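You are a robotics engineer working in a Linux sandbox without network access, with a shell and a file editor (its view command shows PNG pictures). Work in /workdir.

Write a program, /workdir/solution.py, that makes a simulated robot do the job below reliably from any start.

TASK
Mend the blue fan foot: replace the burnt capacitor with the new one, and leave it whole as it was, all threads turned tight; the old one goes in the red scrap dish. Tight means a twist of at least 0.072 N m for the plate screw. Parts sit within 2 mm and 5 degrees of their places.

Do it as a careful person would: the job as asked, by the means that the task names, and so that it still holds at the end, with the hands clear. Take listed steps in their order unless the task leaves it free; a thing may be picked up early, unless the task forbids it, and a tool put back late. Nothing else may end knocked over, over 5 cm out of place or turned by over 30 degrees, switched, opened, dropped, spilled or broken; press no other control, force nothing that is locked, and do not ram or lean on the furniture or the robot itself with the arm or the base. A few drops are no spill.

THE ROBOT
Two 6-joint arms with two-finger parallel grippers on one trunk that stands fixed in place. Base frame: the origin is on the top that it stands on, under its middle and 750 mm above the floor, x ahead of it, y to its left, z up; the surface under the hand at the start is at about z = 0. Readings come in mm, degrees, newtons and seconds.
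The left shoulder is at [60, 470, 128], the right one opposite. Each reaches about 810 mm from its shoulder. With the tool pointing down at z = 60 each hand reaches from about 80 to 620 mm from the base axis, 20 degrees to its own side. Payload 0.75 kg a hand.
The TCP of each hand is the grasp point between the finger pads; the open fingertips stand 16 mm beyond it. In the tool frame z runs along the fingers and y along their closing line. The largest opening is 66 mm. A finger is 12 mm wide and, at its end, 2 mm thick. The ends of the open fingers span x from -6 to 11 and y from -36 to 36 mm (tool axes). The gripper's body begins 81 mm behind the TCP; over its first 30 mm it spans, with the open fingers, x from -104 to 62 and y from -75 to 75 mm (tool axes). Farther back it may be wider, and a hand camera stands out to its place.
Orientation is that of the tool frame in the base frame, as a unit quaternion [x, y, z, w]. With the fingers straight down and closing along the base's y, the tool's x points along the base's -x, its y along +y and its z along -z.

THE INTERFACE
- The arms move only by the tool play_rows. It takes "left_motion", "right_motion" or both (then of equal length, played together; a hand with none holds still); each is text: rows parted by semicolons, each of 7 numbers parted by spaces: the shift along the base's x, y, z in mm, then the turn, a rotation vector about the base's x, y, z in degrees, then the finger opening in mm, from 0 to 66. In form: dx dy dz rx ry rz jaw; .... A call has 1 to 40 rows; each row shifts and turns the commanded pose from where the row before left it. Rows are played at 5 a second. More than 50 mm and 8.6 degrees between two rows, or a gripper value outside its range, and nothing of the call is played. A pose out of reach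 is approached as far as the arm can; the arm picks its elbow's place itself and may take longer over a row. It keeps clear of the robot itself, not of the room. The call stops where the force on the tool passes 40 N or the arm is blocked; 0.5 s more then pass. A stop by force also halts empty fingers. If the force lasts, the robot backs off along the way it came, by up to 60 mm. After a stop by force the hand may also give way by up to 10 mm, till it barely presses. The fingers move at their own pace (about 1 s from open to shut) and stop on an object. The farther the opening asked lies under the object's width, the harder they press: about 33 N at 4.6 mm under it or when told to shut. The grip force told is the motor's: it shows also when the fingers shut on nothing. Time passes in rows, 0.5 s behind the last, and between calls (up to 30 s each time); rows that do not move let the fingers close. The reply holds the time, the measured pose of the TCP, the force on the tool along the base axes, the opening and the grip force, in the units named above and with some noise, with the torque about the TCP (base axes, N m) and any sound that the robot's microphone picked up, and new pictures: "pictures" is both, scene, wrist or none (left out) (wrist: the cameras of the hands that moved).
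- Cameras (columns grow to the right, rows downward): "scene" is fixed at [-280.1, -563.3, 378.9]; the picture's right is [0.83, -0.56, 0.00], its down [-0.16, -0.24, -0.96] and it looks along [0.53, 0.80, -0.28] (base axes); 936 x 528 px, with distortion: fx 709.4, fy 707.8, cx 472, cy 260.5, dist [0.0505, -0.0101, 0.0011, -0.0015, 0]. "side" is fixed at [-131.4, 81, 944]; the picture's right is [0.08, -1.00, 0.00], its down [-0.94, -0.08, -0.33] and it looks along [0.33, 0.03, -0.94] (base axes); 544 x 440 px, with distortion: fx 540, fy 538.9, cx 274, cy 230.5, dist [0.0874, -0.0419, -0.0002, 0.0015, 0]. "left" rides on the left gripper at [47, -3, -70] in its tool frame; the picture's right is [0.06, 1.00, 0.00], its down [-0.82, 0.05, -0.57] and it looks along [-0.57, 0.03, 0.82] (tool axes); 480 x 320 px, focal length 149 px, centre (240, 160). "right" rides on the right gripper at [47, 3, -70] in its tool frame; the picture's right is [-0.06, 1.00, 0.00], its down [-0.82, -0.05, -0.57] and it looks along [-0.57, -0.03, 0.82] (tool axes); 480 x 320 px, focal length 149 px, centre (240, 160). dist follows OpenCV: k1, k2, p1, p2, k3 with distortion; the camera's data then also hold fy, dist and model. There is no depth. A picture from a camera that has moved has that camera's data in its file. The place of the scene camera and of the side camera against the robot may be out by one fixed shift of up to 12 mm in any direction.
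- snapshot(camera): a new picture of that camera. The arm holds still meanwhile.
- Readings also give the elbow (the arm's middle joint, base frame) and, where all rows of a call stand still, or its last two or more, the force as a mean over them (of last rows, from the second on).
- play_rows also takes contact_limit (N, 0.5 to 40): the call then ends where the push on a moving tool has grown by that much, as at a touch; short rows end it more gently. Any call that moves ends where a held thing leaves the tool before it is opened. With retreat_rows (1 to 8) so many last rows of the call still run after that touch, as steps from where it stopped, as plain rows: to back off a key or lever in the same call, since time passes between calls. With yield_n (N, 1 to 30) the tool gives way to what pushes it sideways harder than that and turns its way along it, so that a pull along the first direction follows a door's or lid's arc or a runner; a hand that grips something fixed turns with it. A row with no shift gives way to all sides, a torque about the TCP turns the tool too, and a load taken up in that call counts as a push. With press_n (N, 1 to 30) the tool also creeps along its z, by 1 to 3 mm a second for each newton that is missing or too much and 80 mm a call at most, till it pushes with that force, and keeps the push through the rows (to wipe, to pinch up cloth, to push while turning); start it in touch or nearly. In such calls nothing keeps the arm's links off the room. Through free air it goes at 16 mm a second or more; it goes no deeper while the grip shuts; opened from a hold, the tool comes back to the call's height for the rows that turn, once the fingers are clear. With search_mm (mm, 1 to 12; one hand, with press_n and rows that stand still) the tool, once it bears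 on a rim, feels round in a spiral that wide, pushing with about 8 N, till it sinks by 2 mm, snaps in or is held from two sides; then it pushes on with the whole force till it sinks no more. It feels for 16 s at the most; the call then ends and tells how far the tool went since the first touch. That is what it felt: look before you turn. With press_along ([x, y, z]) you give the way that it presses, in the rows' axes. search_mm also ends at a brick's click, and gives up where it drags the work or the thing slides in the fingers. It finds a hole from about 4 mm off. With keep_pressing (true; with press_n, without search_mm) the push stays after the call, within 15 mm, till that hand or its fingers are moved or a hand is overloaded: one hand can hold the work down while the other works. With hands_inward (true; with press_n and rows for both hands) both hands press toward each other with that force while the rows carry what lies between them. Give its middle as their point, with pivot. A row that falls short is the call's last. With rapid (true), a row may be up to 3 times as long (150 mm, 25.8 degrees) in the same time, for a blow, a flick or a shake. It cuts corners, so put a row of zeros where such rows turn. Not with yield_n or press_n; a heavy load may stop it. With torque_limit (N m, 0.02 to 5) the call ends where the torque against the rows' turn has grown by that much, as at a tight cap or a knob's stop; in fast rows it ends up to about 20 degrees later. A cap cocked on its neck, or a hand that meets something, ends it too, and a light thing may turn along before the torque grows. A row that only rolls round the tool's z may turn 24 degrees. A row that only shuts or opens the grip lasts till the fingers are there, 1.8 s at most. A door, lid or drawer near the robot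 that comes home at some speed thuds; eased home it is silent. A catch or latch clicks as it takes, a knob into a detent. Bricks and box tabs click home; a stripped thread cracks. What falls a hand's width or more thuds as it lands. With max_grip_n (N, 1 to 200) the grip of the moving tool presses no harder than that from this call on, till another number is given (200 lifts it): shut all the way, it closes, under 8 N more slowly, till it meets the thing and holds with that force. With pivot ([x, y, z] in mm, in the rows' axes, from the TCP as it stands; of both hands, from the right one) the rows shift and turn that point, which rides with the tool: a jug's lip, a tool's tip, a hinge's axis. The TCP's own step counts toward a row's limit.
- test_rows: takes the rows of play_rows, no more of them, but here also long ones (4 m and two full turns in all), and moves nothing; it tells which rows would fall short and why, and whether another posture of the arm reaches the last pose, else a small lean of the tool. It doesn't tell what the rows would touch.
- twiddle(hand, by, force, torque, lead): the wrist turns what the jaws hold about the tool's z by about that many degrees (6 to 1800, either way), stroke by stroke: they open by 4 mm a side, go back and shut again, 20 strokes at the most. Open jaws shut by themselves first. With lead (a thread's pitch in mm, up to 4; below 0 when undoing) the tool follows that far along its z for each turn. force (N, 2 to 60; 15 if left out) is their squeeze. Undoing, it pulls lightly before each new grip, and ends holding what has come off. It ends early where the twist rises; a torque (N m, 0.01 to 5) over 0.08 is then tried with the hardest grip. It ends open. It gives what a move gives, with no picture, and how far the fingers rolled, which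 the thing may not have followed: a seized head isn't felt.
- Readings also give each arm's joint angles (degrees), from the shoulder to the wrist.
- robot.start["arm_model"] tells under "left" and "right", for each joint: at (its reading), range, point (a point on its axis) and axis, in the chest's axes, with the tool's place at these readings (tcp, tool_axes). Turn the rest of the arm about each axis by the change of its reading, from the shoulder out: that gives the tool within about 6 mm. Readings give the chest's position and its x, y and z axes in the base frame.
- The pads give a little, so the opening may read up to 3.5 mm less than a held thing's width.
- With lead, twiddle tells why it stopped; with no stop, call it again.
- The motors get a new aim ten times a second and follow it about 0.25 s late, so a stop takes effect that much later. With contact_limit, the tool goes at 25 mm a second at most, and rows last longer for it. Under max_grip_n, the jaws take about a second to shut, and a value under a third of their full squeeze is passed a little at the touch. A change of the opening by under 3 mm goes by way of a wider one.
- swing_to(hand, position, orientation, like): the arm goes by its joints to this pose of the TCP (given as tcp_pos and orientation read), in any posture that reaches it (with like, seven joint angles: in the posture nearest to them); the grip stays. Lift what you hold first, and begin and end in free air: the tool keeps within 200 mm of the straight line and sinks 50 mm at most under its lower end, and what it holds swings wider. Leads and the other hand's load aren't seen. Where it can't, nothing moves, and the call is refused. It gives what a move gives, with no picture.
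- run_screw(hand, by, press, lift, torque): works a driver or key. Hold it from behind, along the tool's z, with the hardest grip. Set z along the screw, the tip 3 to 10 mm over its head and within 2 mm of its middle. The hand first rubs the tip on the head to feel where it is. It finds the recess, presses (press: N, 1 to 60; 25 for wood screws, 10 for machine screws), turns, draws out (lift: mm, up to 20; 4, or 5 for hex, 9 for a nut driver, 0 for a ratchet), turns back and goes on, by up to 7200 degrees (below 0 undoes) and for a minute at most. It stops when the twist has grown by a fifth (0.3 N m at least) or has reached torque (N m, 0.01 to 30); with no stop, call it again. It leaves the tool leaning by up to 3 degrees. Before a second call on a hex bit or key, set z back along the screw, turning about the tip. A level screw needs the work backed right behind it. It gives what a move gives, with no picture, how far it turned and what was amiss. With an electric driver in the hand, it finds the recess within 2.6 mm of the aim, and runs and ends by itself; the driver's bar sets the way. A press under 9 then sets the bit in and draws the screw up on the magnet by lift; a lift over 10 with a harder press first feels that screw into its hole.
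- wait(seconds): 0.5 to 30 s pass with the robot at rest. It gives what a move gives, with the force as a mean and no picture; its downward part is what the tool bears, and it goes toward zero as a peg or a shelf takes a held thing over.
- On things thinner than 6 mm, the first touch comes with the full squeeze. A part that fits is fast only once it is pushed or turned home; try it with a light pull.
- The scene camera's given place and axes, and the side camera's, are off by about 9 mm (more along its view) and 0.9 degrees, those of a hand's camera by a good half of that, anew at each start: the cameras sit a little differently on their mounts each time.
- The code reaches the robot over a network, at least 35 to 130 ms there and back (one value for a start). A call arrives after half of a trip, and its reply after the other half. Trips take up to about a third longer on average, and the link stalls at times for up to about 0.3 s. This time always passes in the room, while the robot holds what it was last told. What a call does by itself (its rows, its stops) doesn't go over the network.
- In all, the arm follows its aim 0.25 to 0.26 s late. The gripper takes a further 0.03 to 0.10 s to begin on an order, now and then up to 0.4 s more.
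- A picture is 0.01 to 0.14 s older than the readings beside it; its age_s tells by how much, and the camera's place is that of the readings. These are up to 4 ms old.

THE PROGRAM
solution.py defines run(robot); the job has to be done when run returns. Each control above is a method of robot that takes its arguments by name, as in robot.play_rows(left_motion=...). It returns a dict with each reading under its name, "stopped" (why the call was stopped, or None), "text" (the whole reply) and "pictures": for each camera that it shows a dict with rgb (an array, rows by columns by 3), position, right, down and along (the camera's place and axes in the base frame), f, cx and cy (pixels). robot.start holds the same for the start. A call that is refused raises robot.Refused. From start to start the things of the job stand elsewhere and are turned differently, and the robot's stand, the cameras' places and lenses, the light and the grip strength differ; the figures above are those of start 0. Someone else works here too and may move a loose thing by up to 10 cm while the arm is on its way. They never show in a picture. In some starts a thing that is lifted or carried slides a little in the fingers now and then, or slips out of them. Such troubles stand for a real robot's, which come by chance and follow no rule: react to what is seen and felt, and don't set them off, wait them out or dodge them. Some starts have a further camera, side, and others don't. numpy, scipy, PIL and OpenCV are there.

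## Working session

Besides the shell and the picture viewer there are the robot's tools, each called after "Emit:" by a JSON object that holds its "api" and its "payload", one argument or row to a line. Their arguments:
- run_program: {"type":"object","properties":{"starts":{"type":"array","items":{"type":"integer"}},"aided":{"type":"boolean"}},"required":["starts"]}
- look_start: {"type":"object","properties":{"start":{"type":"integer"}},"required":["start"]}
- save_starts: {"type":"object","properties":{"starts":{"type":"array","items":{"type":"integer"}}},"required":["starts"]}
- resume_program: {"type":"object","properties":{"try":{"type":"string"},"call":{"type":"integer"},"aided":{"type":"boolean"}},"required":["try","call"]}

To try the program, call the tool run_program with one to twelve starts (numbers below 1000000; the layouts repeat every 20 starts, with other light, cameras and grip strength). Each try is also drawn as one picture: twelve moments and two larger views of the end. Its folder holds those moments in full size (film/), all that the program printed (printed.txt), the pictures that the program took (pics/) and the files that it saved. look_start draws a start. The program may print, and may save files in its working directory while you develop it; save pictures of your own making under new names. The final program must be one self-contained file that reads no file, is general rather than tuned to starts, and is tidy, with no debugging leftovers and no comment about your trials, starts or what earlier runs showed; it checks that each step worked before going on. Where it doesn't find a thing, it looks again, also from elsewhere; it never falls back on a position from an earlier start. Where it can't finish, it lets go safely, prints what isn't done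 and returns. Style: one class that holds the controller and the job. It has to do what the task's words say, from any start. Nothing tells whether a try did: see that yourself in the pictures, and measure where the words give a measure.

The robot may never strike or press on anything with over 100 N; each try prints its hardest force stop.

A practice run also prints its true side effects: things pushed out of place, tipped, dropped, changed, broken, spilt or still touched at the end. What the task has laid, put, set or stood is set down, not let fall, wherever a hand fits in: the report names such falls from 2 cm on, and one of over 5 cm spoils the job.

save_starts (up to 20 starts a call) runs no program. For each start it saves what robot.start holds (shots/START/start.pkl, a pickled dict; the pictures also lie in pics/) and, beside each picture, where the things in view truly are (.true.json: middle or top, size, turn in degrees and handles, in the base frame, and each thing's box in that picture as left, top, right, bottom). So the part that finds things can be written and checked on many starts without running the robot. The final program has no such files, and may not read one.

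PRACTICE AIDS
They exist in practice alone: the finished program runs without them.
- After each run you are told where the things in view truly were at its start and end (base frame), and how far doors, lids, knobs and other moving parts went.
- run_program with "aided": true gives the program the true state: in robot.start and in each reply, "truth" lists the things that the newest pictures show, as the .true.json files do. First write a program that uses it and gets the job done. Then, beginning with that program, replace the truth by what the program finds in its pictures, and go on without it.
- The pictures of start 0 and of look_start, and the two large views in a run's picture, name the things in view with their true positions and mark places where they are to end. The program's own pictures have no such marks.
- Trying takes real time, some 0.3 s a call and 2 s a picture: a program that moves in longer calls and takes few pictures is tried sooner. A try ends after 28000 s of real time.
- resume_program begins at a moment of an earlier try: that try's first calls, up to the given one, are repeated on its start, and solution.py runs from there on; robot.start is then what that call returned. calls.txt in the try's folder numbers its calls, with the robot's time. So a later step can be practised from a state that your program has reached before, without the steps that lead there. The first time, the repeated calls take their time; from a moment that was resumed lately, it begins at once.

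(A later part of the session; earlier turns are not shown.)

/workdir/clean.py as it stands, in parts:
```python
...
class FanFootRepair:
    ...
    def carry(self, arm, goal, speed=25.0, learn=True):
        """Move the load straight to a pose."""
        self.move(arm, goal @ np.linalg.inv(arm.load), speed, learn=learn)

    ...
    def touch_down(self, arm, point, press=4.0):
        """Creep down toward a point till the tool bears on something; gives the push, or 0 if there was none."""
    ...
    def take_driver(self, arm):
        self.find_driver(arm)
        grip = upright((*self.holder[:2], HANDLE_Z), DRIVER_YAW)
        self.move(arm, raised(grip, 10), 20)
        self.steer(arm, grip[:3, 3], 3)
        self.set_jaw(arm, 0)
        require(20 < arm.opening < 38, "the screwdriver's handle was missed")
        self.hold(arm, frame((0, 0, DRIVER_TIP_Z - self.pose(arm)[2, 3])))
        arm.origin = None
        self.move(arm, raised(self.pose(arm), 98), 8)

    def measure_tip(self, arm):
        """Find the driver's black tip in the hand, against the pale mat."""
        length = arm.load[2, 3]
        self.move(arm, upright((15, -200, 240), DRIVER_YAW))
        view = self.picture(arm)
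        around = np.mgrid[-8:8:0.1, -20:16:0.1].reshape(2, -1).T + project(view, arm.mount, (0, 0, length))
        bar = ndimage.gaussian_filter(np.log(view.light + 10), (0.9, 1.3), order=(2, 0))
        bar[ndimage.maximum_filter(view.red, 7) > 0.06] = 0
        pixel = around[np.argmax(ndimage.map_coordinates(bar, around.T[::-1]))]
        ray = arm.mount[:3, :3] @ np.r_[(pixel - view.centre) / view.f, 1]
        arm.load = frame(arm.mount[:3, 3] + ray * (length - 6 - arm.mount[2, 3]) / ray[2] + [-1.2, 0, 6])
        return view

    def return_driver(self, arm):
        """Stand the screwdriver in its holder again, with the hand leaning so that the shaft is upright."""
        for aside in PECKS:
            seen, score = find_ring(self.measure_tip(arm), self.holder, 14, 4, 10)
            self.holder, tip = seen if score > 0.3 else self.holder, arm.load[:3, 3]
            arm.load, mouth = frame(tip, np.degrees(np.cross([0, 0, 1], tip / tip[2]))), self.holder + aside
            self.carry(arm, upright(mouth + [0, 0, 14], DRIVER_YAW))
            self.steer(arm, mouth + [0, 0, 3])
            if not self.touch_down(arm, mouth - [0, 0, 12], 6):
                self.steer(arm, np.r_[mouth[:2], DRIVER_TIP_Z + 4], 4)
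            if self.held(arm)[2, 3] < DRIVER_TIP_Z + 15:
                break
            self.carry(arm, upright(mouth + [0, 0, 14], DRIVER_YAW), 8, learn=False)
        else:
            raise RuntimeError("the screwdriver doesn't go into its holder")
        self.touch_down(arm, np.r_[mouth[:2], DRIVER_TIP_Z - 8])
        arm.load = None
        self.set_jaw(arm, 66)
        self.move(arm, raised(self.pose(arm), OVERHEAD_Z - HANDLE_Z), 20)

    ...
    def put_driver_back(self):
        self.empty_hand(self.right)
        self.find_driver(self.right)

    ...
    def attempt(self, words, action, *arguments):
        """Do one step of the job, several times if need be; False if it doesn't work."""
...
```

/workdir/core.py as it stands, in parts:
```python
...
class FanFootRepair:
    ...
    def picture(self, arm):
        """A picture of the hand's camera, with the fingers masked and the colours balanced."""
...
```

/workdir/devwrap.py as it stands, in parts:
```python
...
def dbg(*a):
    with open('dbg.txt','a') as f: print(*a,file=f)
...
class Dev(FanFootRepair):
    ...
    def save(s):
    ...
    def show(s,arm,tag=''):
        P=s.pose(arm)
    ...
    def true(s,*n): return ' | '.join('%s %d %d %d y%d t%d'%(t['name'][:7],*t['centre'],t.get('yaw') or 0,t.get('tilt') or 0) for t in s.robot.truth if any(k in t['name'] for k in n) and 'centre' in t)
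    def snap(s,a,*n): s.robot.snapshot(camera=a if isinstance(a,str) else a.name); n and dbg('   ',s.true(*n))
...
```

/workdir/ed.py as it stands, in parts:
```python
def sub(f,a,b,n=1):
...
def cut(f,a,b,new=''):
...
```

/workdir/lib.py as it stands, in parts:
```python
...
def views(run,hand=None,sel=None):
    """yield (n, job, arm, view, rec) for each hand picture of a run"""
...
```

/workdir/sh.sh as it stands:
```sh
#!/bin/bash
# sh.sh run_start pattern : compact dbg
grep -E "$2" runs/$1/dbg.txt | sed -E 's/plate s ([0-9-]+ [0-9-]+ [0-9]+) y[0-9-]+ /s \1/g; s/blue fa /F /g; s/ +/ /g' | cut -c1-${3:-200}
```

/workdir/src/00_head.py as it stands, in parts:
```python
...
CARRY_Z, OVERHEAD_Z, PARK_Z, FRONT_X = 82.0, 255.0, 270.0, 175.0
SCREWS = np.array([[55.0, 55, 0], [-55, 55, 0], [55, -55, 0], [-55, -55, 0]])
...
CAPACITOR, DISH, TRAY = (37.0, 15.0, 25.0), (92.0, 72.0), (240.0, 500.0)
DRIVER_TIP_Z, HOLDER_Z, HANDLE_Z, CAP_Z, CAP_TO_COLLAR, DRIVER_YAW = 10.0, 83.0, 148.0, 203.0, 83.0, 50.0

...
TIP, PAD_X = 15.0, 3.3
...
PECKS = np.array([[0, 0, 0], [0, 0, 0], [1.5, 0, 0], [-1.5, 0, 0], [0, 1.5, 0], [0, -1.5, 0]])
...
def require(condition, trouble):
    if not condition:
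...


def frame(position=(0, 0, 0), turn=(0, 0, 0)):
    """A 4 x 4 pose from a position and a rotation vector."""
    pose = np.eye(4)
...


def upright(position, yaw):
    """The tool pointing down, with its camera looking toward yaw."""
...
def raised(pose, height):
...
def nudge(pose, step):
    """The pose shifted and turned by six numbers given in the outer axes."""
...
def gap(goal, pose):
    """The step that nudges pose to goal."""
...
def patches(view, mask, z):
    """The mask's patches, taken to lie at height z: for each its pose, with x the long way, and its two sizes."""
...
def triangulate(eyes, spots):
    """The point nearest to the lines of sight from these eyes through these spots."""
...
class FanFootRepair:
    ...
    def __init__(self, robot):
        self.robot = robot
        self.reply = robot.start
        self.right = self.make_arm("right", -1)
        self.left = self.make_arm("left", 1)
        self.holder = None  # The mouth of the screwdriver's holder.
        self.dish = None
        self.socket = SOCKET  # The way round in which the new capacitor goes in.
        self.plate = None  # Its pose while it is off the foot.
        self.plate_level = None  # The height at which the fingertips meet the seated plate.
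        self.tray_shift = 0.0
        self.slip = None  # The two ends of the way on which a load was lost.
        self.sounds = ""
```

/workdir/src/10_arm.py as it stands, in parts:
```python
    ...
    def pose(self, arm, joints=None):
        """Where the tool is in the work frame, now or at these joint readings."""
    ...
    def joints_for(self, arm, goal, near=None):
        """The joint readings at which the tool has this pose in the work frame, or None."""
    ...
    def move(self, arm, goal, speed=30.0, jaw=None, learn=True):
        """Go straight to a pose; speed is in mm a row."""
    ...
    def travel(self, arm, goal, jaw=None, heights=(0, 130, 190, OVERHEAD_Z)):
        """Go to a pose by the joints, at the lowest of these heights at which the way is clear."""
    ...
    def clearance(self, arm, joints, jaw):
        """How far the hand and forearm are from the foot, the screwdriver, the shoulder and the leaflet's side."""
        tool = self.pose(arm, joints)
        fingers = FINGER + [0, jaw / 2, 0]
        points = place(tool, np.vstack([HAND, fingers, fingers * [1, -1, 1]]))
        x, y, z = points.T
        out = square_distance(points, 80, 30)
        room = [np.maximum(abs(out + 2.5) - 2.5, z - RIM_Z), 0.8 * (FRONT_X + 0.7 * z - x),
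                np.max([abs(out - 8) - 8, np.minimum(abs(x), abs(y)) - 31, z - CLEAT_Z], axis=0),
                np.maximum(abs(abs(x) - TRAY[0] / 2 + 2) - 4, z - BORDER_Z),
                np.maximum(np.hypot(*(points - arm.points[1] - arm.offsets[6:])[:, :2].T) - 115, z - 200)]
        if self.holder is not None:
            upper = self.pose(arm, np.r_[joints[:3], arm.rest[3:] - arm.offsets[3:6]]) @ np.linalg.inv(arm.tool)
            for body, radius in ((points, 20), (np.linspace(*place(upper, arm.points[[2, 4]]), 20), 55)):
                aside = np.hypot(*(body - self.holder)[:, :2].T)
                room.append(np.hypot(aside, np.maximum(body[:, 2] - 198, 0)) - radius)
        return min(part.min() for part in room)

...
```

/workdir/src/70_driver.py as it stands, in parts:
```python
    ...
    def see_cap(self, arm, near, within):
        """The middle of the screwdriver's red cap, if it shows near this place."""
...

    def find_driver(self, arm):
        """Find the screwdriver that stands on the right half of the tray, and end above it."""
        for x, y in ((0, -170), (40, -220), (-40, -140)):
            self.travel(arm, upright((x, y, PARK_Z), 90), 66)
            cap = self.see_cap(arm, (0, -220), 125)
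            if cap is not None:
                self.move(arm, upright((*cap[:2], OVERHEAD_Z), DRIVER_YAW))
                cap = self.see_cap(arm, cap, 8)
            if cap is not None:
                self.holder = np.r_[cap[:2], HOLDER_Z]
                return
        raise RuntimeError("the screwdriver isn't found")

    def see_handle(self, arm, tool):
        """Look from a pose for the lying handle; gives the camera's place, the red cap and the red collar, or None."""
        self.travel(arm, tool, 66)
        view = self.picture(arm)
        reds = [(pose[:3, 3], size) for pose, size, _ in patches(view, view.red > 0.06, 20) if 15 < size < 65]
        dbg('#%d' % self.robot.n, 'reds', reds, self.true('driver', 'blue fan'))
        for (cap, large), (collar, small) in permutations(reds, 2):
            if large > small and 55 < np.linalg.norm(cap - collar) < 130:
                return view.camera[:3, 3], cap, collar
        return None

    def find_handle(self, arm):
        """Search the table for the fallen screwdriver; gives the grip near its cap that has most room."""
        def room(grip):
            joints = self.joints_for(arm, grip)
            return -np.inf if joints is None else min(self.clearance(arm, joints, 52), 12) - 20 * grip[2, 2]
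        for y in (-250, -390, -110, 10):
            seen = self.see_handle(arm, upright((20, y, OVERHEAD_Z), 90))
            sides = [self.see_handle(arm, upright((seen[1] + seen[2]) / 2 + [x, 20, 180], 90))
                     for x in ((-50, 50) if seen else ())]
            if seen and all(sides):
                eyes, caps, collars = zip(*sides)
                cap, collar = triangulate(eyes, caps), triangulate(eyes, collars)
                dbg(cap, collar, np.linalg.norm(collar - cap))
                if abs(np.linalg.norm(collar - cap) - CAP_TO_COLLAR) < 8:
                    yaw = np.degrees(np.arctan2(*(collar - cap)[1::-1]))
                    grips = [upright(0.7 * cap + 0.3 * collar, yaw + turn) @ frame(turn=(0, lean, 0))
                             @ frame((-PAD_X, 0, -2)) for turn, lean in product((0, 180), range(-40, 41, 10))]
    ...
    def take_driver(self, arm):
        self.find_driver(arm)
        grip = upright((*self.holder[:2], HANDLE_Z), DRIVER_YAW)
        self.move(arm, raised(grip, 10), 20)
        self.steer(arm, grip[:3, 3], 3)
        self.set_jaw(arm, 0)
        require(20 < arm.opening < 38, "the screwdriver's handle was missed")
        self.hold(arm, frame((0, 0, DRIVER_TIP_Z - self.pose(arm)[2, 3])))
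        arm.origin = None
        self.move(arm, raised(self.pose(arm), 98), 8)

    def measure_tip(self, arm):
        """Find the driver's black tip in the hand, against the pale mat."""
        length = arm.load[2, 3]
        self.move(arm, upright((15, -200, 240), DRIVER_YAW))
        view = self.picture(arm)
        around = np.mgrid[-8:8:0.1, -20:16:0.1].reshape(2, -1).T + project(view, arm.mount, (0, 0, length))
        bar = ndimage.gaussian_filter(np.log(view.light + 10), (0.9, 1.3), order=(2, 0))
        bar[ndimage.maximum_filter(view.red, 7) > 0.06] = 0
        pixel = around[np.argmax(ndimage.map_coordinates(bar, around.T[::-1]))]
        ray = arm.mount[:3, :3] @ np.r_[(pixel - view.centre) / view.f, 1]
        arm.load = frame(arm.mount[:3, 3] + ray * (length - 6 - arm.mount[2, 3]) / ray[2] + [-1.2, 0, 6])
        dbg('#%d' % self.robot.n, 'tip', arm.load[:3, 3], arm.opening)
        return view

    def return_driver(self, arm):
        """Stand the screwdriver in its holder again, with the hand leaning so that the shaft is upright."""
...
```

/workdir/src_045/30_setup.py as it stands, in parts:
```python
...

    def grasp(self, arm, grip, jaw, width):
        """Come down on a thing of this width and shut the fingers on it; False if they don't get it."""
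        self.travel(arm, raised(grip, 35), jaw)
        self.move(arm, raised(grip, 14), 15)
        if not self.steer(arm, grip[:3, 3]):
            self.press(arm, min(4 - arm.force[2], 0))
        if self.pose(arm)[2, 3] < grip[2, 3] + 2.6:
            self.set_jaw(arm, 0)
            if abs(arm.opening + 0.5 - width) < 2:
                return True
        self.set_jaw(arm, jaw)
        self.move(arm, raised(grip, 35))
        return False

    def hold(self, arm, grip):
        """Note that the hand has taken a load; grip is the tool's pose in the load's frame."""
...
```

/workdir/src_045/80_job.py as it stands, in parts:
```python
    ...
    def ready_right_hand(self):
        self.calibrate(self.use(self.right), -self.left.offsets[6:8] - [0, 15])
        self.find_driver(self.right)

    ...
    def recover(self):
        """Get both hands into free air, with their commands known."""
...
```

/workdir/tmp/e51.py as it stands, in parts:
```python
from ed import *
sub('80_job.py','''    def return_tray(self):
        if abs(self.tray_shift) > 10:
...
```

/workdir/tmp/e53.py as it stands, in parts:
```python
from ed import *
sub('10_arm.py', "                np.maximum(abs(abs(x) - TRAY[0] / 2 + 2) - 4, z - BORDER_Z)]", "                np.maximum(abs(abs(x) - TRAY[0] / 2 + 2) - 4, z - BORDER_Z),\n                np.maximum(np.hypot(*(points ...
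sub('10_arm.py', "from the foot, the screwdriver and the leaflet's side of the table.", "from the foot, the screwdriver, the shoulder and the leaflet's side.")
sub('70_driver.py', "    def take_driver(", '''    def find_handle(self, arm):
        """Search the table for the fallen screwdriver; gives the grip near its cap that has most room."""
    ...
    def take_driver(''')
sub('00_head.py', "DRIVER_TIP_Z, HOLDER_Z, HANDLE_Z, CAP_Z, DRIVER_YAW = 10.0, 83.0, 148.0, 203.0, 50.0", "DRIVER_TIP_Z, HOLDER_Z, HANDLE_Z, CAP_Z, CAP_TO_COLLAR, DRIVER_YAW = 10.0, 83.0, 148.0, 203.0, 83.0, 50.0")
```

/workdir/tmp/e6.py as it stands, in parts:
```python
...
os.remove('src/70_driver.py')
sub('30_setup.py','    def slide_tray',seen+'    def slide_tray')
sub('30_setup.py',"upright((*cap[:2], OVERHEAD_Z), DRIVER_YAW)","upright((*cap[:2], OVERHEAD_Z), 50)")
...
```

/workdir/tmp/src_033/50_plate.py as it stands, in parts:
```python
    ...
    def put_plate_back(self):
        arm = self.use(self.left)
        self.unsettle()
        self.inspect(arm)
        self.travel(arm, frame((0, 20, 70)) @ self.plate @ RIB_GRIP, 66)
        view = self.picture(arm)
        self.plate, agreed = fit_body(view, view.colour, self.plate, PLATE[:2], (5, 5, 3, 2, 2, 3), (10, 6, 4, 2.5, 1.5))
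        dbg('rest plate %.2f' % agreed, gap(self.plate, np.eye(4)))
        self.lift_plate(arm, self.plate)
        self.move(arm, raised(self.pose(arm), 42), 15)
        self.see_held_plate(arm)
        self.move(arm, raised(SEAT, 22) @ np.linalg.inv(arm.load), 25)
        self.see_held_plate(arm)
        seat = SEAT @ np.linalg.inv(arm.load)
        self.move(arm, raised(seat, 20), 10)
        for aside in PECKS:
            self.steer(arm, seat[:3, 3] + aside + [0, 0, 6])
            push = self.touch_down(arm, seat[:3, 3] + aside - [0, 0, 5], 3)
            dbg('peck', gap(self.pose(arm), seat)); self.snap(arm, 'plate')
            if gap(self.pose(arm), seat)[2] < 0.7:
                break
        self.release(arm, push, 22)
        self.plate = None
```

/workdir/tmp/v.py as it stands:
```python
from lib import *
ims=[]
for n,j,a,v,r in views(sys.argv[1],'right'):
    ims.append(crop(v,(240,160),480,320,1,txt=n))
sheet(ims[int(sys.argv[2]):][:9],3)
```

Emit:
{"api": "resume_program", "payload": {
  "try": "045_start413",
  "call": 501,
  "aided": true
}}

```text
start 413: the program ran to its end; ended at 1247 s after 41 calls; force stops 0; side effects: rp driver is still touched; picture: runs/048_start413/film.png
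truly, at the start (base frame, mm): bottom plate middle [185.0, 80.0, 55.0], turned -90.0 degrees; new capacitor middle [145.0, 205.0, 21.0], turned -57.0 degrees; plate screw middle [130.0, 135.0, 47.0], turned -90.0 degrees; plate screw middle [240.0, 135.0, 47.0], turned -90.0 degrees; plate screw middle [130.0, 25.0, 47.0], turned -90.0 degrees; plate screw middle [240.0, 25.0, 47.0], turned -90.0 degrees; red scrap dish top [255.0, 265.0, 12.0], turned -90.0 degrees; blue work shorts middle [390.0, -405.0, 29.0], its own corners (two of the hem, then the upper outer ends) [[356.0, -451.0, 2.0], [452.0, -440.0, 1.0], [458.0, -446.0, 35.0], [391.0, -492.0, 1.0]], the middle of its top edge [479.0, -394.0, 55.0], 24% lying open; fan foot leaflet middle [463.0, 240.0, 133.0], turned -99.0 degrees; red scrap dish middle [255.0, 265.0, 17.0], turned -90.0 degrees; cross screwdriver middle [257.0, -125.0, 112.0], turned 176.0 degrees; blue fan foot middle [185.0, 80.0, 30.0], turned -90.0 degrees; repair tray middle [185.0, 80.0, 42.0], turned -90.0 degrees
truly, at the end (base frame, mm): bottom plate middle [184.0, -48.0, 55.0], turned -89.0 degrees; plate screw middle [127.0, 7.0, 47.0], turned -148.0 degrees; plate screw middle [237.0, 9.0, 47.0], turned -136.0 degrees; plate screw middle [129.0, -103.0, 47.0], turned -173.0 degrees; plate screw middle [239.0, -101.0, 47.0], turned -177.0 degrees; burnt capacitor middle [253.0, 148.0, 25.0], turned -90.0 degrees; red scrap dish top [251.0, 147.0, 12.0], turned -89.0 degrees; cross screwdriver middle [232.0, -207.0, 212.0], turned 49.0 degrees; blue fan foot middle [183.0, -47.0, 30.0], turned -89.0 degrees; repair tray middle [183.0, -47.0, 42.0], turned -89.0 degrees; red scrap dish middle [251.0, 147.0, 17.0], turned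 -89.0 degrees; fan foot leaflet middle [463.0, 240.0, 133.0], turned -99.0 degrees; blue work shorts middle [390.0, -405.0, 29.0], its own corners (two of the hem, then the upper outer ends) [[356.0, -451.0, 2.0], [452.0, -440.0, 1.0], [458.0, -446.0, 35.0], [391.0, -492.0, 1.0]], the middle of its top edge [479.0, -394.0, 55.0], 24% lying open
```

```bash
cd /workdir; ./sh.sh 048_start413 "." 220 | grep -v reds | head -50; ./py tmp/v.py 048_start413 5
```

```text
[ -12.12 -360.40 15.95] [ 6.69 -279.05 15.63] 83.49511799932361
[[ -0.20 -0.97 -0.11 -5.61]
 [ -0.84 0.23 -0.49 -332.24]
 [ 0.50 0.00 -0.87 15.94]
 [ 0.00 0.00 0.00 1.00]] [ 54.77 -1.10 144.34 -11.20 63.56 -12.37]
#522 down [ -5.73 -332.41 15.42] [172.4, -370.9, 12.1] o 51.9 0.2 [195.0, -315.0, 19.0] [[181.0, -370.0, 15.0]] 22 [-8.0, 47.0] [0.10 0.20 0.20]
#524 shut [ -6.70 -333.10 15.13] [171.4, -371.6, 11.8] o 32.1 8.2 [195.0, -315.0, 20.0] [[181.0, -370.0, 15.0]] 20 [-7.0, 46.0] [-0.50 1.40 6.20]
#526 lift [ -6.72 -332.27 115.32] [171.4, -371.0, 112.3] o 32.1 7.6 [197.0, -316.0, 104.0] [[181.0, -370.0, 111.0]] 20 [70.0, 138.0] [ 0.90 0.40 -1.60]
#528 lift [ -4.77 -332.62 185.26] [173.6, -371.7, 182.4] o 32.1 8.2 [199.0, -316.0, 173.0] [[183.0, -370.0, 181.0]] 20 [138.0, 208.0] [ 0.30 0.70 -0.10]
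#530 lift [ -5.85 -331.25 254.36] [172.8, -370.8, 251.5] o 32.1 8.5 [198.0, -315.0, 241.0] [[182.0, -369.0, 250.0]] 21 [203.0, 278.0] [-0.10 0.70 -1.70]
#532 there [ 14.26 -200.42 268.34] [192.1, -238.9, 268.9] o 31.5 6.8 [231.0, -209.0, 211.0] [[206.0, -238.0, 252.0]] 47 [125.0, 298.0] [-0.60 -0.50 -0.60]
#534 g6 [ 14.25 -200.44 268.62] [192.1, -238.9, 269.2] o 31.5 6.8 [232.0, -209.0, 212.0] [[206.0, -238.0, 252.0]] 47 [125.0, 298.0] [ 0.00 -0.20 -1.40]
#536 g4.5 [ 14.26 -200.43 268.83] [192.1, -238.9, 269.4] o 31.5 6.9 [232.0, -209.0, 212.0] [[206.0, -238.0, 252.0]] 47 [126.0, 298.0] [ 0.10 -0.10 -1.20]
#538 g3.5 [ 14.24 -200.39 268.92] [192.1, -238.9, 269.5] o 31.8 4.0 [231.0, -208.0, 212.0] [[206.0, -238.0, 253.0]] 47 [125.0, 299.0] [ 0.90 0.70 -1.10]
#540 g2.5 [ 14.36 -200.39 269.11] [192.2, -238.9, 269.7] o 31.8 4.1 [231.0, -208.0, 212.0] [[206.0, -238.0, 253.0]] 47 [126.0, 299.0] [ 0.30 0.50 -0.40]
#542 firm [ 14.80 -199.70 269.28] [192.7, -238.2, 269.9] o 30.9 30.2 [232.0, -207.0, 212.0] [[206.0, -237.0, 253.0]] 47 [126.0, 299.0] [-0.10 0.40 -0.10]
```

View /workdir/tmp/m.png

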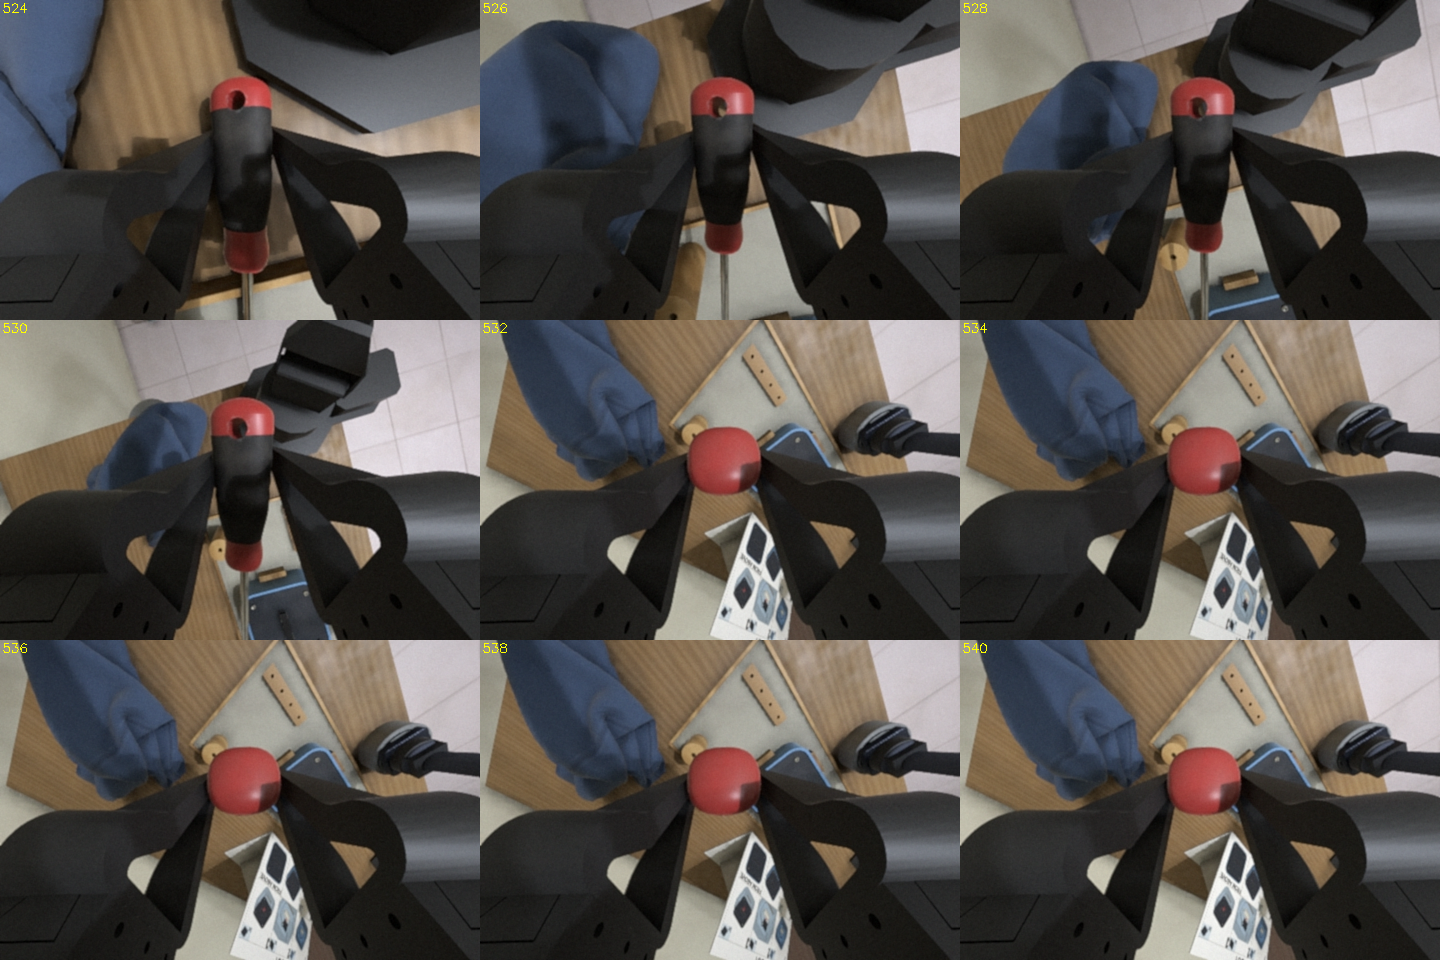

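```bash
cd /workdir; cat > tmp/e55.py <<'EOF'
from ed import *
cut('70_driver.py', "    def find_driver(", "        grip = upright((*self.holder[:2], HANDLE_Z)", '''    def find_driver(self, arm):
        """Find the screwdriver that stands on the right half of the tray, and end above it; False if it isn't there."""
        for x, y in ((0, -170), (40, -220), (-40, -140)):
            self.travel(arm, upright((x, y, PARK_Z), 90), 66)
            cap = self.see_cap(arm, (0, -220), 125)
            if cap is not None:
                self.move(arm, upright((*cap[:2], OVERHEAD_Z), DRIVER_YAW))
                cap = self.see_cap(arm, cap, 8)
            if cap is not None:
                self.holder, self.holder_top = np.r_[cap[:2], HOLDER_Z], CAP_Z
                return True
        return False

    def see_handle(self, arm, position):
        """Look from a place for the lying handle; gives the camera's place, the red cap and the red collar, or None."""
        self.travel(arm, upright(position, 90), 66)
        view = self.picture(arm)
        reds = [(pose[:3, 3], size) for pose, size, _ in patches(view, view.red > 0.06, 20) if 15 < size < 65]
        dbg('#%d' % self.robot.n, 'reds', reds, self.true('driver', 'blue fan'))
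        for (cap, large), (collar, small) in permutations(reds, 2):
            if large > small and 55 < np.linalg.norm(cap - collar) < 130:
                return view.camera[:3, 3], cap, collar
        return None

    def find_handle(self, arm):
        """Search the table for the fallen screwdriver; gives the middles of its cap and its collar."""
        for y in (-250, -390, -110, 10):
            seen = self.see_handle(arm, (20, y, OVERHEAD_Z))
            sides = seen and [self.see_handle(arm, (seen[1] + seen[2]) / 2 + [x, 20, 180]) for x in (-60, 40)]
            if seen and all(sides):
                eyes, caps, collars = zip(*sides)
                cap, collar = triangulate(eyes, caps), triangulate(eyes, collars)
                dbg(cap, collar, np.linalg.norm(collar - cap))
                if abs(np.linalg.norm(collar - cap) - CAP_TO_COLLAR) < 8:
                    return cap, collar
        raise RuntimeError("the fallen screwdriver isn't found")

    def raise_driver(self, arm):
        """Pick the fallen screwdriver up, and turn it upright in the fingers with its shaft against the foot's wall."""
        def room(tool):
            joints = self.joints_for(arm, tool)
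            return -np.inf if joints is None else min(self.clearance(arm, joints, 52), 12)
        cap, collar = self.find_handle(arm)
        self.holder_top, way = HOLDER_Z, (collar - cap) / np.linalg.norm(collar - cap)
        middle, pads = upright(cap + 37 * way, np.degrees(np.arctan2(way[1], way[0]))), frame((-PAD_X, 0, -4))
        grip = max((middle @ frame(turn=(0, lean, 0)) @ frame(turn=(0, 0, turn)) @ pads
                    for lean, turn in product(range(-30, 31, 10), (0, 180))),
                   key=lambda tool: room(tool) - 20 * tool[2, 2])
        dbg(grip, room(grip), self.joints_for(arm, grip))
        require(room(grip) > 0 and self.grasp(arm, grip, 52, 31, 5), "the fallen screwdriver can't be gripped")
        arm.load, arm.origin = frame((PAD_X, 0, 161)), None
        self.move(arm, raised(grip, 150), 15)
        wall = upright((-84, -42, 182), 180 * (way @ grip[:3, 0] > 0))
        leaning = nudge(wall, [0, 0, 0, 0, min(np.degrees(np.arccos(way @ grip[:3, 2])) - 15, 90), 0])
        self.travel(arm, raised(wall, 70), heights=[OVERHEAD_Z])
        for tool in (frame((-80, 0, 70)) @ leaning, frame((-80, 0, 0)) @ leaning, leaning, wall, raised(wall, 70)):
            self.move(arm, tool @ pads, 12, learn=False)
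            self.show(arm); self.snap(arm, 'driver', 'blue fan'); self.snap('scene')  # dbg(

    def check_driver(self, arm):
        """See that the screwdriver stands in its holder; if it has fallen, stand it there again."""
        if not self.find_driver(arm):
            require(self.holder is not None, "the screwdriver isn't found")
            self.raise_driver(arm)
            self.return_driver(arm)
            require(self.find_driver(arm), "the screwdriver doesn't stand in its holder")

    def take_driver(self, arm):
        self.check_driver(arm)
''')
sub('70_driver.py', "        self.hold(arm, frame((0, 0, DRIVER_TIP_Z - self.pose(arm)[2, 3])))\n        arm.origin = None\n", "        arm.load, arm.origin = frame((0, 0, self.pose(arm)[2, 3] - DRIVER_TIP_Z)), None\n")
sub('70_driver.py', "upright((15, -200, 240), DRIVER_YAW)", "upright((15, -200, 102 + length), DRIVER_YAW)")
sub('80_job.py', "self.find_driver(self.right)", "self.check_driver(self.right)", 0)
sub('30_setup.py', "def grasp(self, arm, grip, jaw, width):", "def grasp(self, arm, grip, jaw, width, within=2.0):")
sub('30_setup.py', "- width) < 2:", "- width) < within:")
sub('10_arm.py', "body[:, 2] - 198, 0)", "body[:, 2] + 5 - self.holder_top, 0)")
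sub('00_head.py', "        self.dish = None\n", "        self.holder_top = CAP_Z  # How high it stands, with the screwdriver or without.\n        self.dish = None\n")
EOF
PYTHONPATH=. python3 tmp/e55.py; cat > e.py <<'EOF'
RESUME=[('045_start413',501)]
def main(d):
    arm=d.right; d.recover()
    d.raise_driver(arm); d.return_driver(arm); dbg(d.find_driver(arm))
EOF
./mk.sh e.py; cat > tmp/k.py <<'EOF'
from lib import *
for n,j,a,v,r in views('045_start413','right',[505]):
  for yaw in (0,180):
    for T in (45,75,90):
        wall=upright((-84,-42,182),yaw); le=nudge(wall,[0,0,0,0,T,0]); q=j.joints_for(a,raised(wall,70)); out=[q]
        for tool in (frame((-80, 0, 70)) @ le, frame((-80, 0, 0)) @ le, le, wall):
            s=j.pose(a,q); w=gap(tool,s)
            for sh in np.linspace(0,1,15): q=j.joints_for(a,nudge(s,sh*w),q)
            out.append(q)
        print(yaw,T,*[None if o is None else o.astype(int) for o in out])
EOF
./py tmp/k.py
```

```text
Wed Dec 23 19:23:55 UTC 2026
0 45 [85  5 79  0 93 87] [76  6 87 44 94 78] [76  9 98 44 85 69] [65 14 91 41 93 63] [85  5 92  0 80 87]
0 75 [85  5 79  0 93 87] [ 69  13  96  69 101  66] [ 69  19 102  66  97  55] [ 59  24  93  61 106  54] [85  5 92  0 80 87]
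0 90 [85  5 79  0 93 87] [ 68  17 100  79 107  61] [ 68  25 104  76 104  49] [ 58  30  94  71 113  51] [85  5 92  0 80 87]
180 45 [ 85   5  79   0  93 -92] [  76    6   87   44   94 -101] [  76    9   97   44   85 -110] [  65   14   91   41   93 -116] [ 85   5  92   0  80 -92]
180 75 [ 85   5  79   0  93 -92] [  69   13   96   68  101 -113] [  69   19  102   66   97 -124] [  59   24   93   61  106 -125] [ 85   5  92   0  80 -92]
180 90 [ 85   5  79   0  93 -92] [  68   17  100   79  107 -118] [  68   25  104   76  104 -130] [  58   30   94   71  113 -128] [ 85   5  92   0  80 -92]
```

Emit:
{"api": "resume_program", "payload": {
  "try": "045_start413",
  "call": 501,
  "aided": true
}}

```text
start 413: the program ran to its end; ended at 1320 s after 108 calls; force stops 0; side effects: none; picture: runs/049_start413/film.png
truly, at the start (base frame, mm): bottom plate middle [185.0, 80.0, 55.0], turned -90.0 degrees; new capacitor middle [145.0, 205.0, 21.0], turned -57.0 degrees; plate screw middle [130.0, 135.0, 47.0], turned -90.0 degrees; plate screw middle [240.0, 135.0, 47.0], turned -90.0 degrees; plate screw middle [130.0, 25.0, 47.0], turned -90.0 degrees; plate screw middle [240.0, 25.0, 47.0], turned -90.0 degrees; red scrap dish top [255.0, 265.0, 12.0], turned -90.0 degrees; blue work shorts middle [390.0, -405.0, 29.0], its own corners (two of the hem, then the upper outer ends) [[356.0, -451.0, 2.0], [452.0, -440.0, 1.0], [458.0, -446.0, 35.0], [391.0, -492.0, 1.0]], the middle of its top edge [479.0, -394.0, 55.0], 24% lying open; fan foot leaflet middle [463.0, 240.0, 133.0], turned -99.0 degrees; red scrap dish middle [255.0, 265.0, 17.0], turned -90.0 degrees; cross screwdriver middle [257.0, -125.0, 112.0], turned 176.0 degrees; blue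 fan foot middle [185.0, 80.0, 30.0], turned -90.0 degrees; repair tray middle [185.0, 80.0, 42.0], turned -90.0 degrees
truly, at the end (base frame, mm): bottom plate middle [180.0, -53.0, 55.0], turned -90.0 degrees; plate screw middle [125.0, 3.0, 47.0], turned -149.0 degrees; plate screw middle [235.0, 3.0, 47.0], turned -137.0 degrees; plate screw middle [125.0, -107.0, 47.0], turned -174.0 degrees; plate screw middle [235.0, -107.0, 47.0], turned -178.0 degrees; burnt capacitor middle [253.0, 142.0, 25.0], turned -91.0 degrees; red scrap dish top [251.0, 141.0, 12.0], turned -89.0 degrees; cross screwdriver middle [255.0, -256.0, 112.0], turned 43.0 degrees; blue work shorts middle [390.0, -405.0, 29.0], its own corners (two of the hem, then the upper outer ends) [[356.0, -451.0, 2.0], [452.0, -440.0, 1.0], [458.0, -446.0, 35.0], [391.0, -492.0, 1.0]], the middle of its top edge [479.0, -394.0, 55.0], 24% lying open; repair tray middle [180.0, -52.0, 42.0], turned -90.0 degrees; blue fan foot middle [180.0, -52.0, 30.0], turned -90.0 degrees; red scrap dish middle [251.0, 141.0, 17.0], turned -89.0 degrees; fan foot leaflet middle [463.0, 240.0, 133.0], turned -99.0 degrees
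```

```bash
cd /workdir; ./sh.sh 049_start413 "." 200 | grep -v reds | head -50; ./py tmp/v.py 049_start413 4
```

```text
[ -12.20 -360.46 14.73] [ 7.23 -279.74 17.51] 83.07311193749877
[[ -0.20 -0.97 -0.12 -2.41]
 [ -0.84 0.23 -0.49 -319.78]
 [ 0.50 0.00 -0.87 17.79]
 [ 0.00 0.00 0.00 1.00]] 7.218041509403058 [ 55.64 0.42 141.76 -10.37 64.77 -11.71]
#525 t 1225.9 [-159.18 -42.06 245.77] [-0.44 -0.06 89.46] F [-0.70 0.80 -1.40] Mz -0.04 o 32.4
 cross s 50 -90 203 y-2 t58 | F 183 -47 30 y-89 t0
#528 t 1228.8 [-160.44 -43.57 175.95] [-0.66 -0.10 89.64] F [ 0.00 -0.80 -0.10] Mz -0.07 o 32.4
 cross s 49 -91 134 y-2 t58 | F 183 -47 30 y-89 t0
#531 t 1231.8 [-81.31 -42.57 176.69] [-0.59 -0.08 89.79] F [-0.90 -1.50 -1.20] Mz -0.08 o 31.8
 cross s 101 -92 124 y-37 t84 | F 183 -47 30 y-89 t0
#534 t 1236.1 [-85.94 -42.48 183.02] [ 0.48 -0.79 0.72] F [-2.30 2.00 -1.30] Mz 0.0 o 31.2
 cross s 103 -89 119 y-18 t85 | F 183 -47 30 y-89 t0
#537 t 1239.2 [-80.16 -41.91 251.95] [-0.23 -0.83 0.12] F [-0.50 0.40 -2.60] Mz -0.01 o 31.2
 cross s 110 -89 188 y-17 t85 | F 183 -47 30 y-89 t0
#541 tip [ -4.23 -1.39 161.00] 31.2
[ 75.48 -206.11 83.00] 0.4014320969581604 [ -4.23 -1.39 161.00]
#585 in [ 77.06 -204.93 15.71] [ 0.60 0.40 13.90] cross s 262 -249 112 y42 t86
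True
```

View /workdir/tmp/m.png

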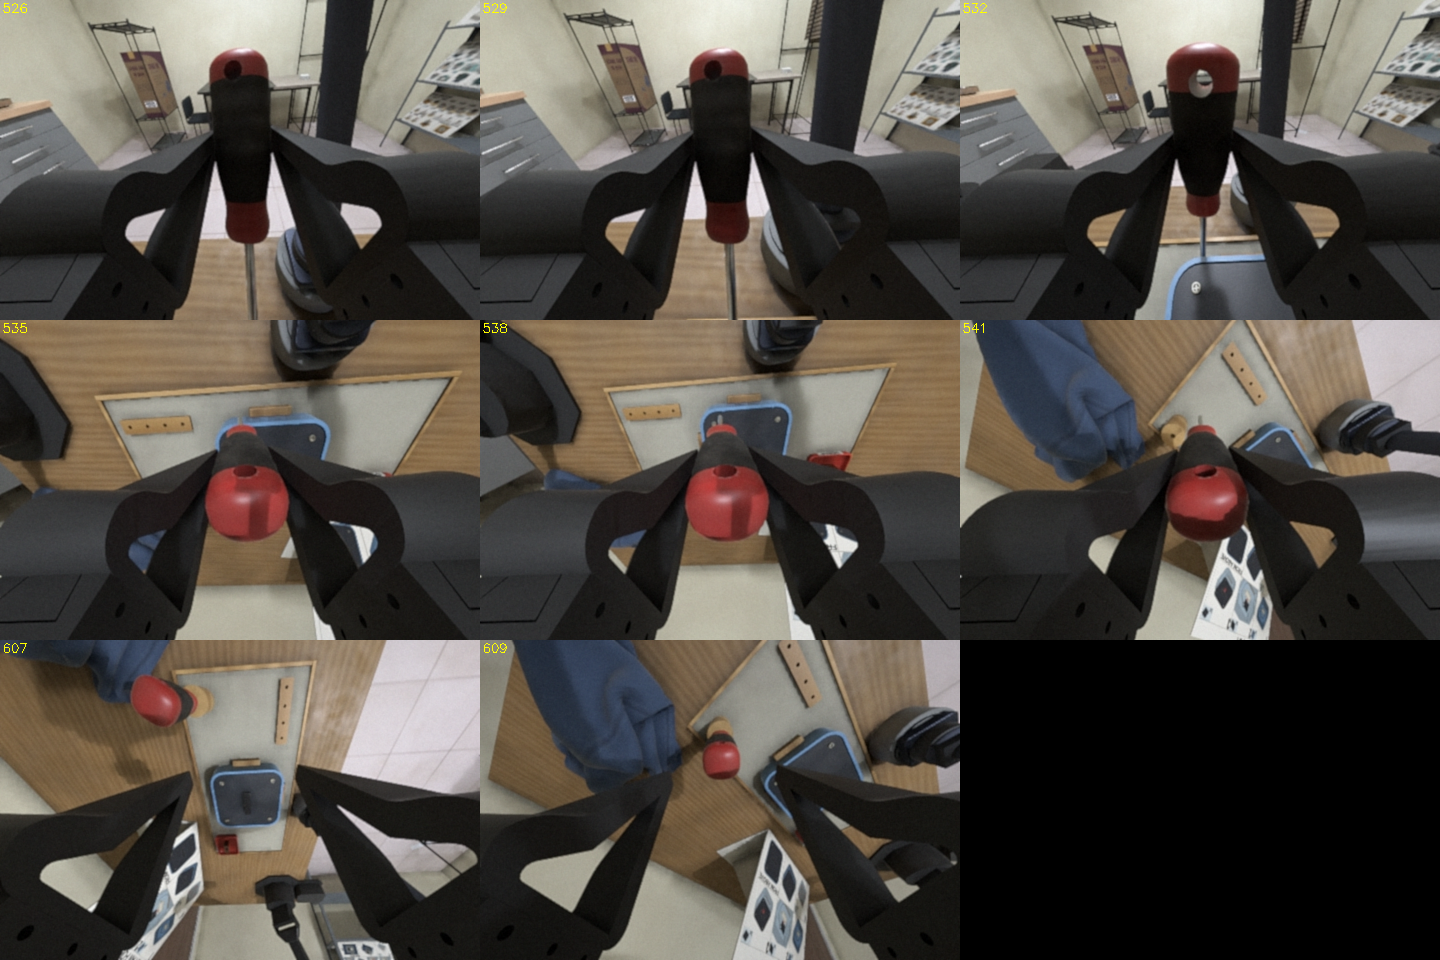

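```bash
cd /workdir; cat > tmp/td.py <<'EOF'
from lib import *
for run in sorted(glob.glob('runs/044*')+glob.glob('runs/039*')):
    L=pickle.load(open(f'{run}/log.pkl','rb')); out=[]
    for r in L[1:]:
        if 'state' not in r or 't' not in r: continue
        st=pickle.loads(r['state']); a=st['right']
        if a.load is not None and a.origin is None and abs(a.load[:2,3]).max()>0 and (not out or abs(out[-1]-a.load[:2,3]).max()>0): out.append(a.load[:2,3].copy())
    print(run[5:],*out[:4]); del L
EOF
./py tmp/td.py
```

```text
039_start340 [-0.01 -1.68] [-2.40 -1.17]
039_start341 [0.92 0.15] [-0.94  0.01]
039_start343 [-0.68 -2.10] [-3.78 -1.32]
039_start344 [1.70 0.62] [0.96 0.44]
039_start345 [-1.85 -0.36] [-2.49  0.12]
039_start352 [-1.76 -1.43] [-2.33  0.24]
039_start354 [-1.33 -2.13] [-2.12 -1.13]
039_start355 [-1.92 -1.49] [-2.56 -0.78]
039_start356
039_start357 [-2.88 -0.34] [-3.16 -0.22]
039_start358 [-1.78  0.00] [-2.87  0.19]
039_start359 [-0.99 -1.66] [-2.34 -1.00]
044_start384 [-0.50 -0.95] [-1.34 -0.61]
044_start385
044_start386 [-0.55 -1.45] [ 4.72 -2.34] [3.35 0.39]
044_start387 [-1.11 -1.64] [-0.81 -0.42]
044_start388 [-0.71 -1.51] [-1.17 -0.44]
044_start389 [-1.01  0.95] [-0.89  0.96]
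044_start390 [-1.55 -0.51] [ 4.75 -4.14] [-4.82 -2.25] [ 5.26 -5.30]
044_start391 [1.79 1.49] [ 0.46 -0.27]
044_start394 [-1.45 -2.00] [-3.36 -0.79]
044_start396 [-2.02  0.93] [-2.10  0.42]
044_start399 [-1.57 -2.05] [-5.68 -1.78]
044_start403 [-0.21 -2.33] [2.56 3.03] [2.09 3.14]
```

```bash
cd /workdir; cat > tmp/e56.py <<'EOF'
from ed import *
sub('70_driver.py', " + [-1.2, 0, 6])\n", " + [0, 0, 6])\n        self.handle_width = arm.opening\n")
sub('70_driver.py', "        self.move(arm, raised(self.pose(arm), 98), 8)\n", "        self.move(arm, raised(self.pose(arm), 98), 8)\n        self.measure_tip(arm)\n")
sub('70_driver.py', "        for aside in PECKS:\n            self.measure_tip(arm)\n", "        for again, aside in enumerate(PECKS):\n            if again or abs(arm.opening - self.handle_width) > 0.45:\n                self.measure_tip(arm)\n")
sub('00_head.py', "        self.dish = None\n", "        self.handle_width = None  # The opening when the screwdriver's tip was last seen; a slide changes it.\n        self.dish = None\n")
sub('70_driver.py', "frame((PAD_X, 0, 161))", "frame((PAD_X, 0, 164))")
sub('70_driver.py', "upright((-84, -42, 182)", "upright((-81, -42, 186)")
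sub('70_driver.py', "frame((-80, 0, 70)) @ leaning, frame((-80, 0, 0)) @ leaning", "frame((-90, 0, 70)) @ leaning, frame((-90, 0, 0)) @ leaning")
sub('70_driver.py', "        self.touch_down(arm, np.r_[mouth[:2], DRIVER_TIP_Z - 8])\n", "        if arm.force[2] < 8:\n            self.touch_down(arm, np.r_[mouth[:2], DRIVER_TIP_Z - 6])\n")
sub('70_driver.py', "            self.carry(arm, upright(mouth + [0, 0, 14], DRIVER_YAW))\n", "            above = upright(mouth + [0, 0, 14], DRIVER_YAW - HANDLE_CREEP)\n            self.carry(arm, above)\n")
sub('70_driver.py', "self.carry(arm, upright(mouth + [0, 0, 14], DRIVER_YAW), 8, learn=False)", "self.carry(arm, above, 8, learn=False)")
sub('00_head.py', "DRIVER_TIP_Z, HOLDER_Z, HANDLE_Z, CAP_Z, CAP_TO_COLLAR, DRIVER_YAW = 10.0, 83.0, 148.0, 203.0, 83.0, 50.0", "DRIVER_TIP_Z, HOLDER_Z, HANDLE_Z, CAP_Z, CAP_TO_COLLAR = 10.0, 83.0, 148.0, 203.0, 83.0\nDRIVER_YAW, HANDLE_CREEP = 50.0, 15.0  # The hand's turn at the holder, and how far tightening twists the handle in it.")
EOF
PYTHONPATH=. python3 tmp/e56.py; cat > e_drop.py <<'EOF'
S=int(os.getcwd().split('start')[-1]) if 'start' in os.getcwd() else 0
def main(d):
    rng=np.random.default_rng(S); arm=d.right
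    d.feel_plate=lambda a:0
    d.attempt('tray',d.draw_tray); d.attempt('right',d.ready_right_hand)
    def check():
        try: d.check_driver(arm) if arm.load is None else d.put_driver_back()
        except Exception:
            dbg('#%d'%d.robot.n,'FAIL',' < '.join('%s:%d'%(f.name,f.lineno) for f in traceback.extract_tb(__import__('sys').exc_info()[2])[:0:-1]),traceback.format_exc().split('\n')[-2]); d.snap('scene','driver'); raise
    for k in range(2):
        if not d.attempt('take',d.take_driver,arm): break
        screw=SCREWS[rng.integers(4)]; A=upright(screw+[0,0,217],rng.uniform(-30,100)); B=upright((15,-200,240),DRIVER_YAW) if rng.random()<.6 else upright(SCREWS[rng.integers(4)]+[1,0,214],115)
        if rng.random()<.3: A,B=B,A
        d.travel(arm,nudge(A,rng.uniform(0,.6)*gap(B,A))); arm.load=None
        d.move(arm,B,jaw=45); d.recover(); d.robot.wait(seconds=1); d.snap('scene'); dbg('#%d'%d.robot.n,'DROPPED',d.true('driver','blue fan'),[t['handles'] for t in d.robot.truth if 'driver' in t['name']])
        ok=d.attempt('rescue',check); dbg('#%d'%d.robot.n,'RESCUED',ok,d.true('driver','blue fan')); d.save()
        if not ok: break
EOF
sed -i 's/self.show(arm); self.snap(arm, .driver., .blue fan.); self.snap(.scene.)  # dbg(/self.show(arm, self.true("driver"))  # dbg(/' src/70_driver.py; cp e_drop.py e.py; ./mk.sh e.py; python3 chk.py clean.py
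```

```text
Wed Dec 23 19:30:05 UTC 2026
no attr set() | once []
long []
```

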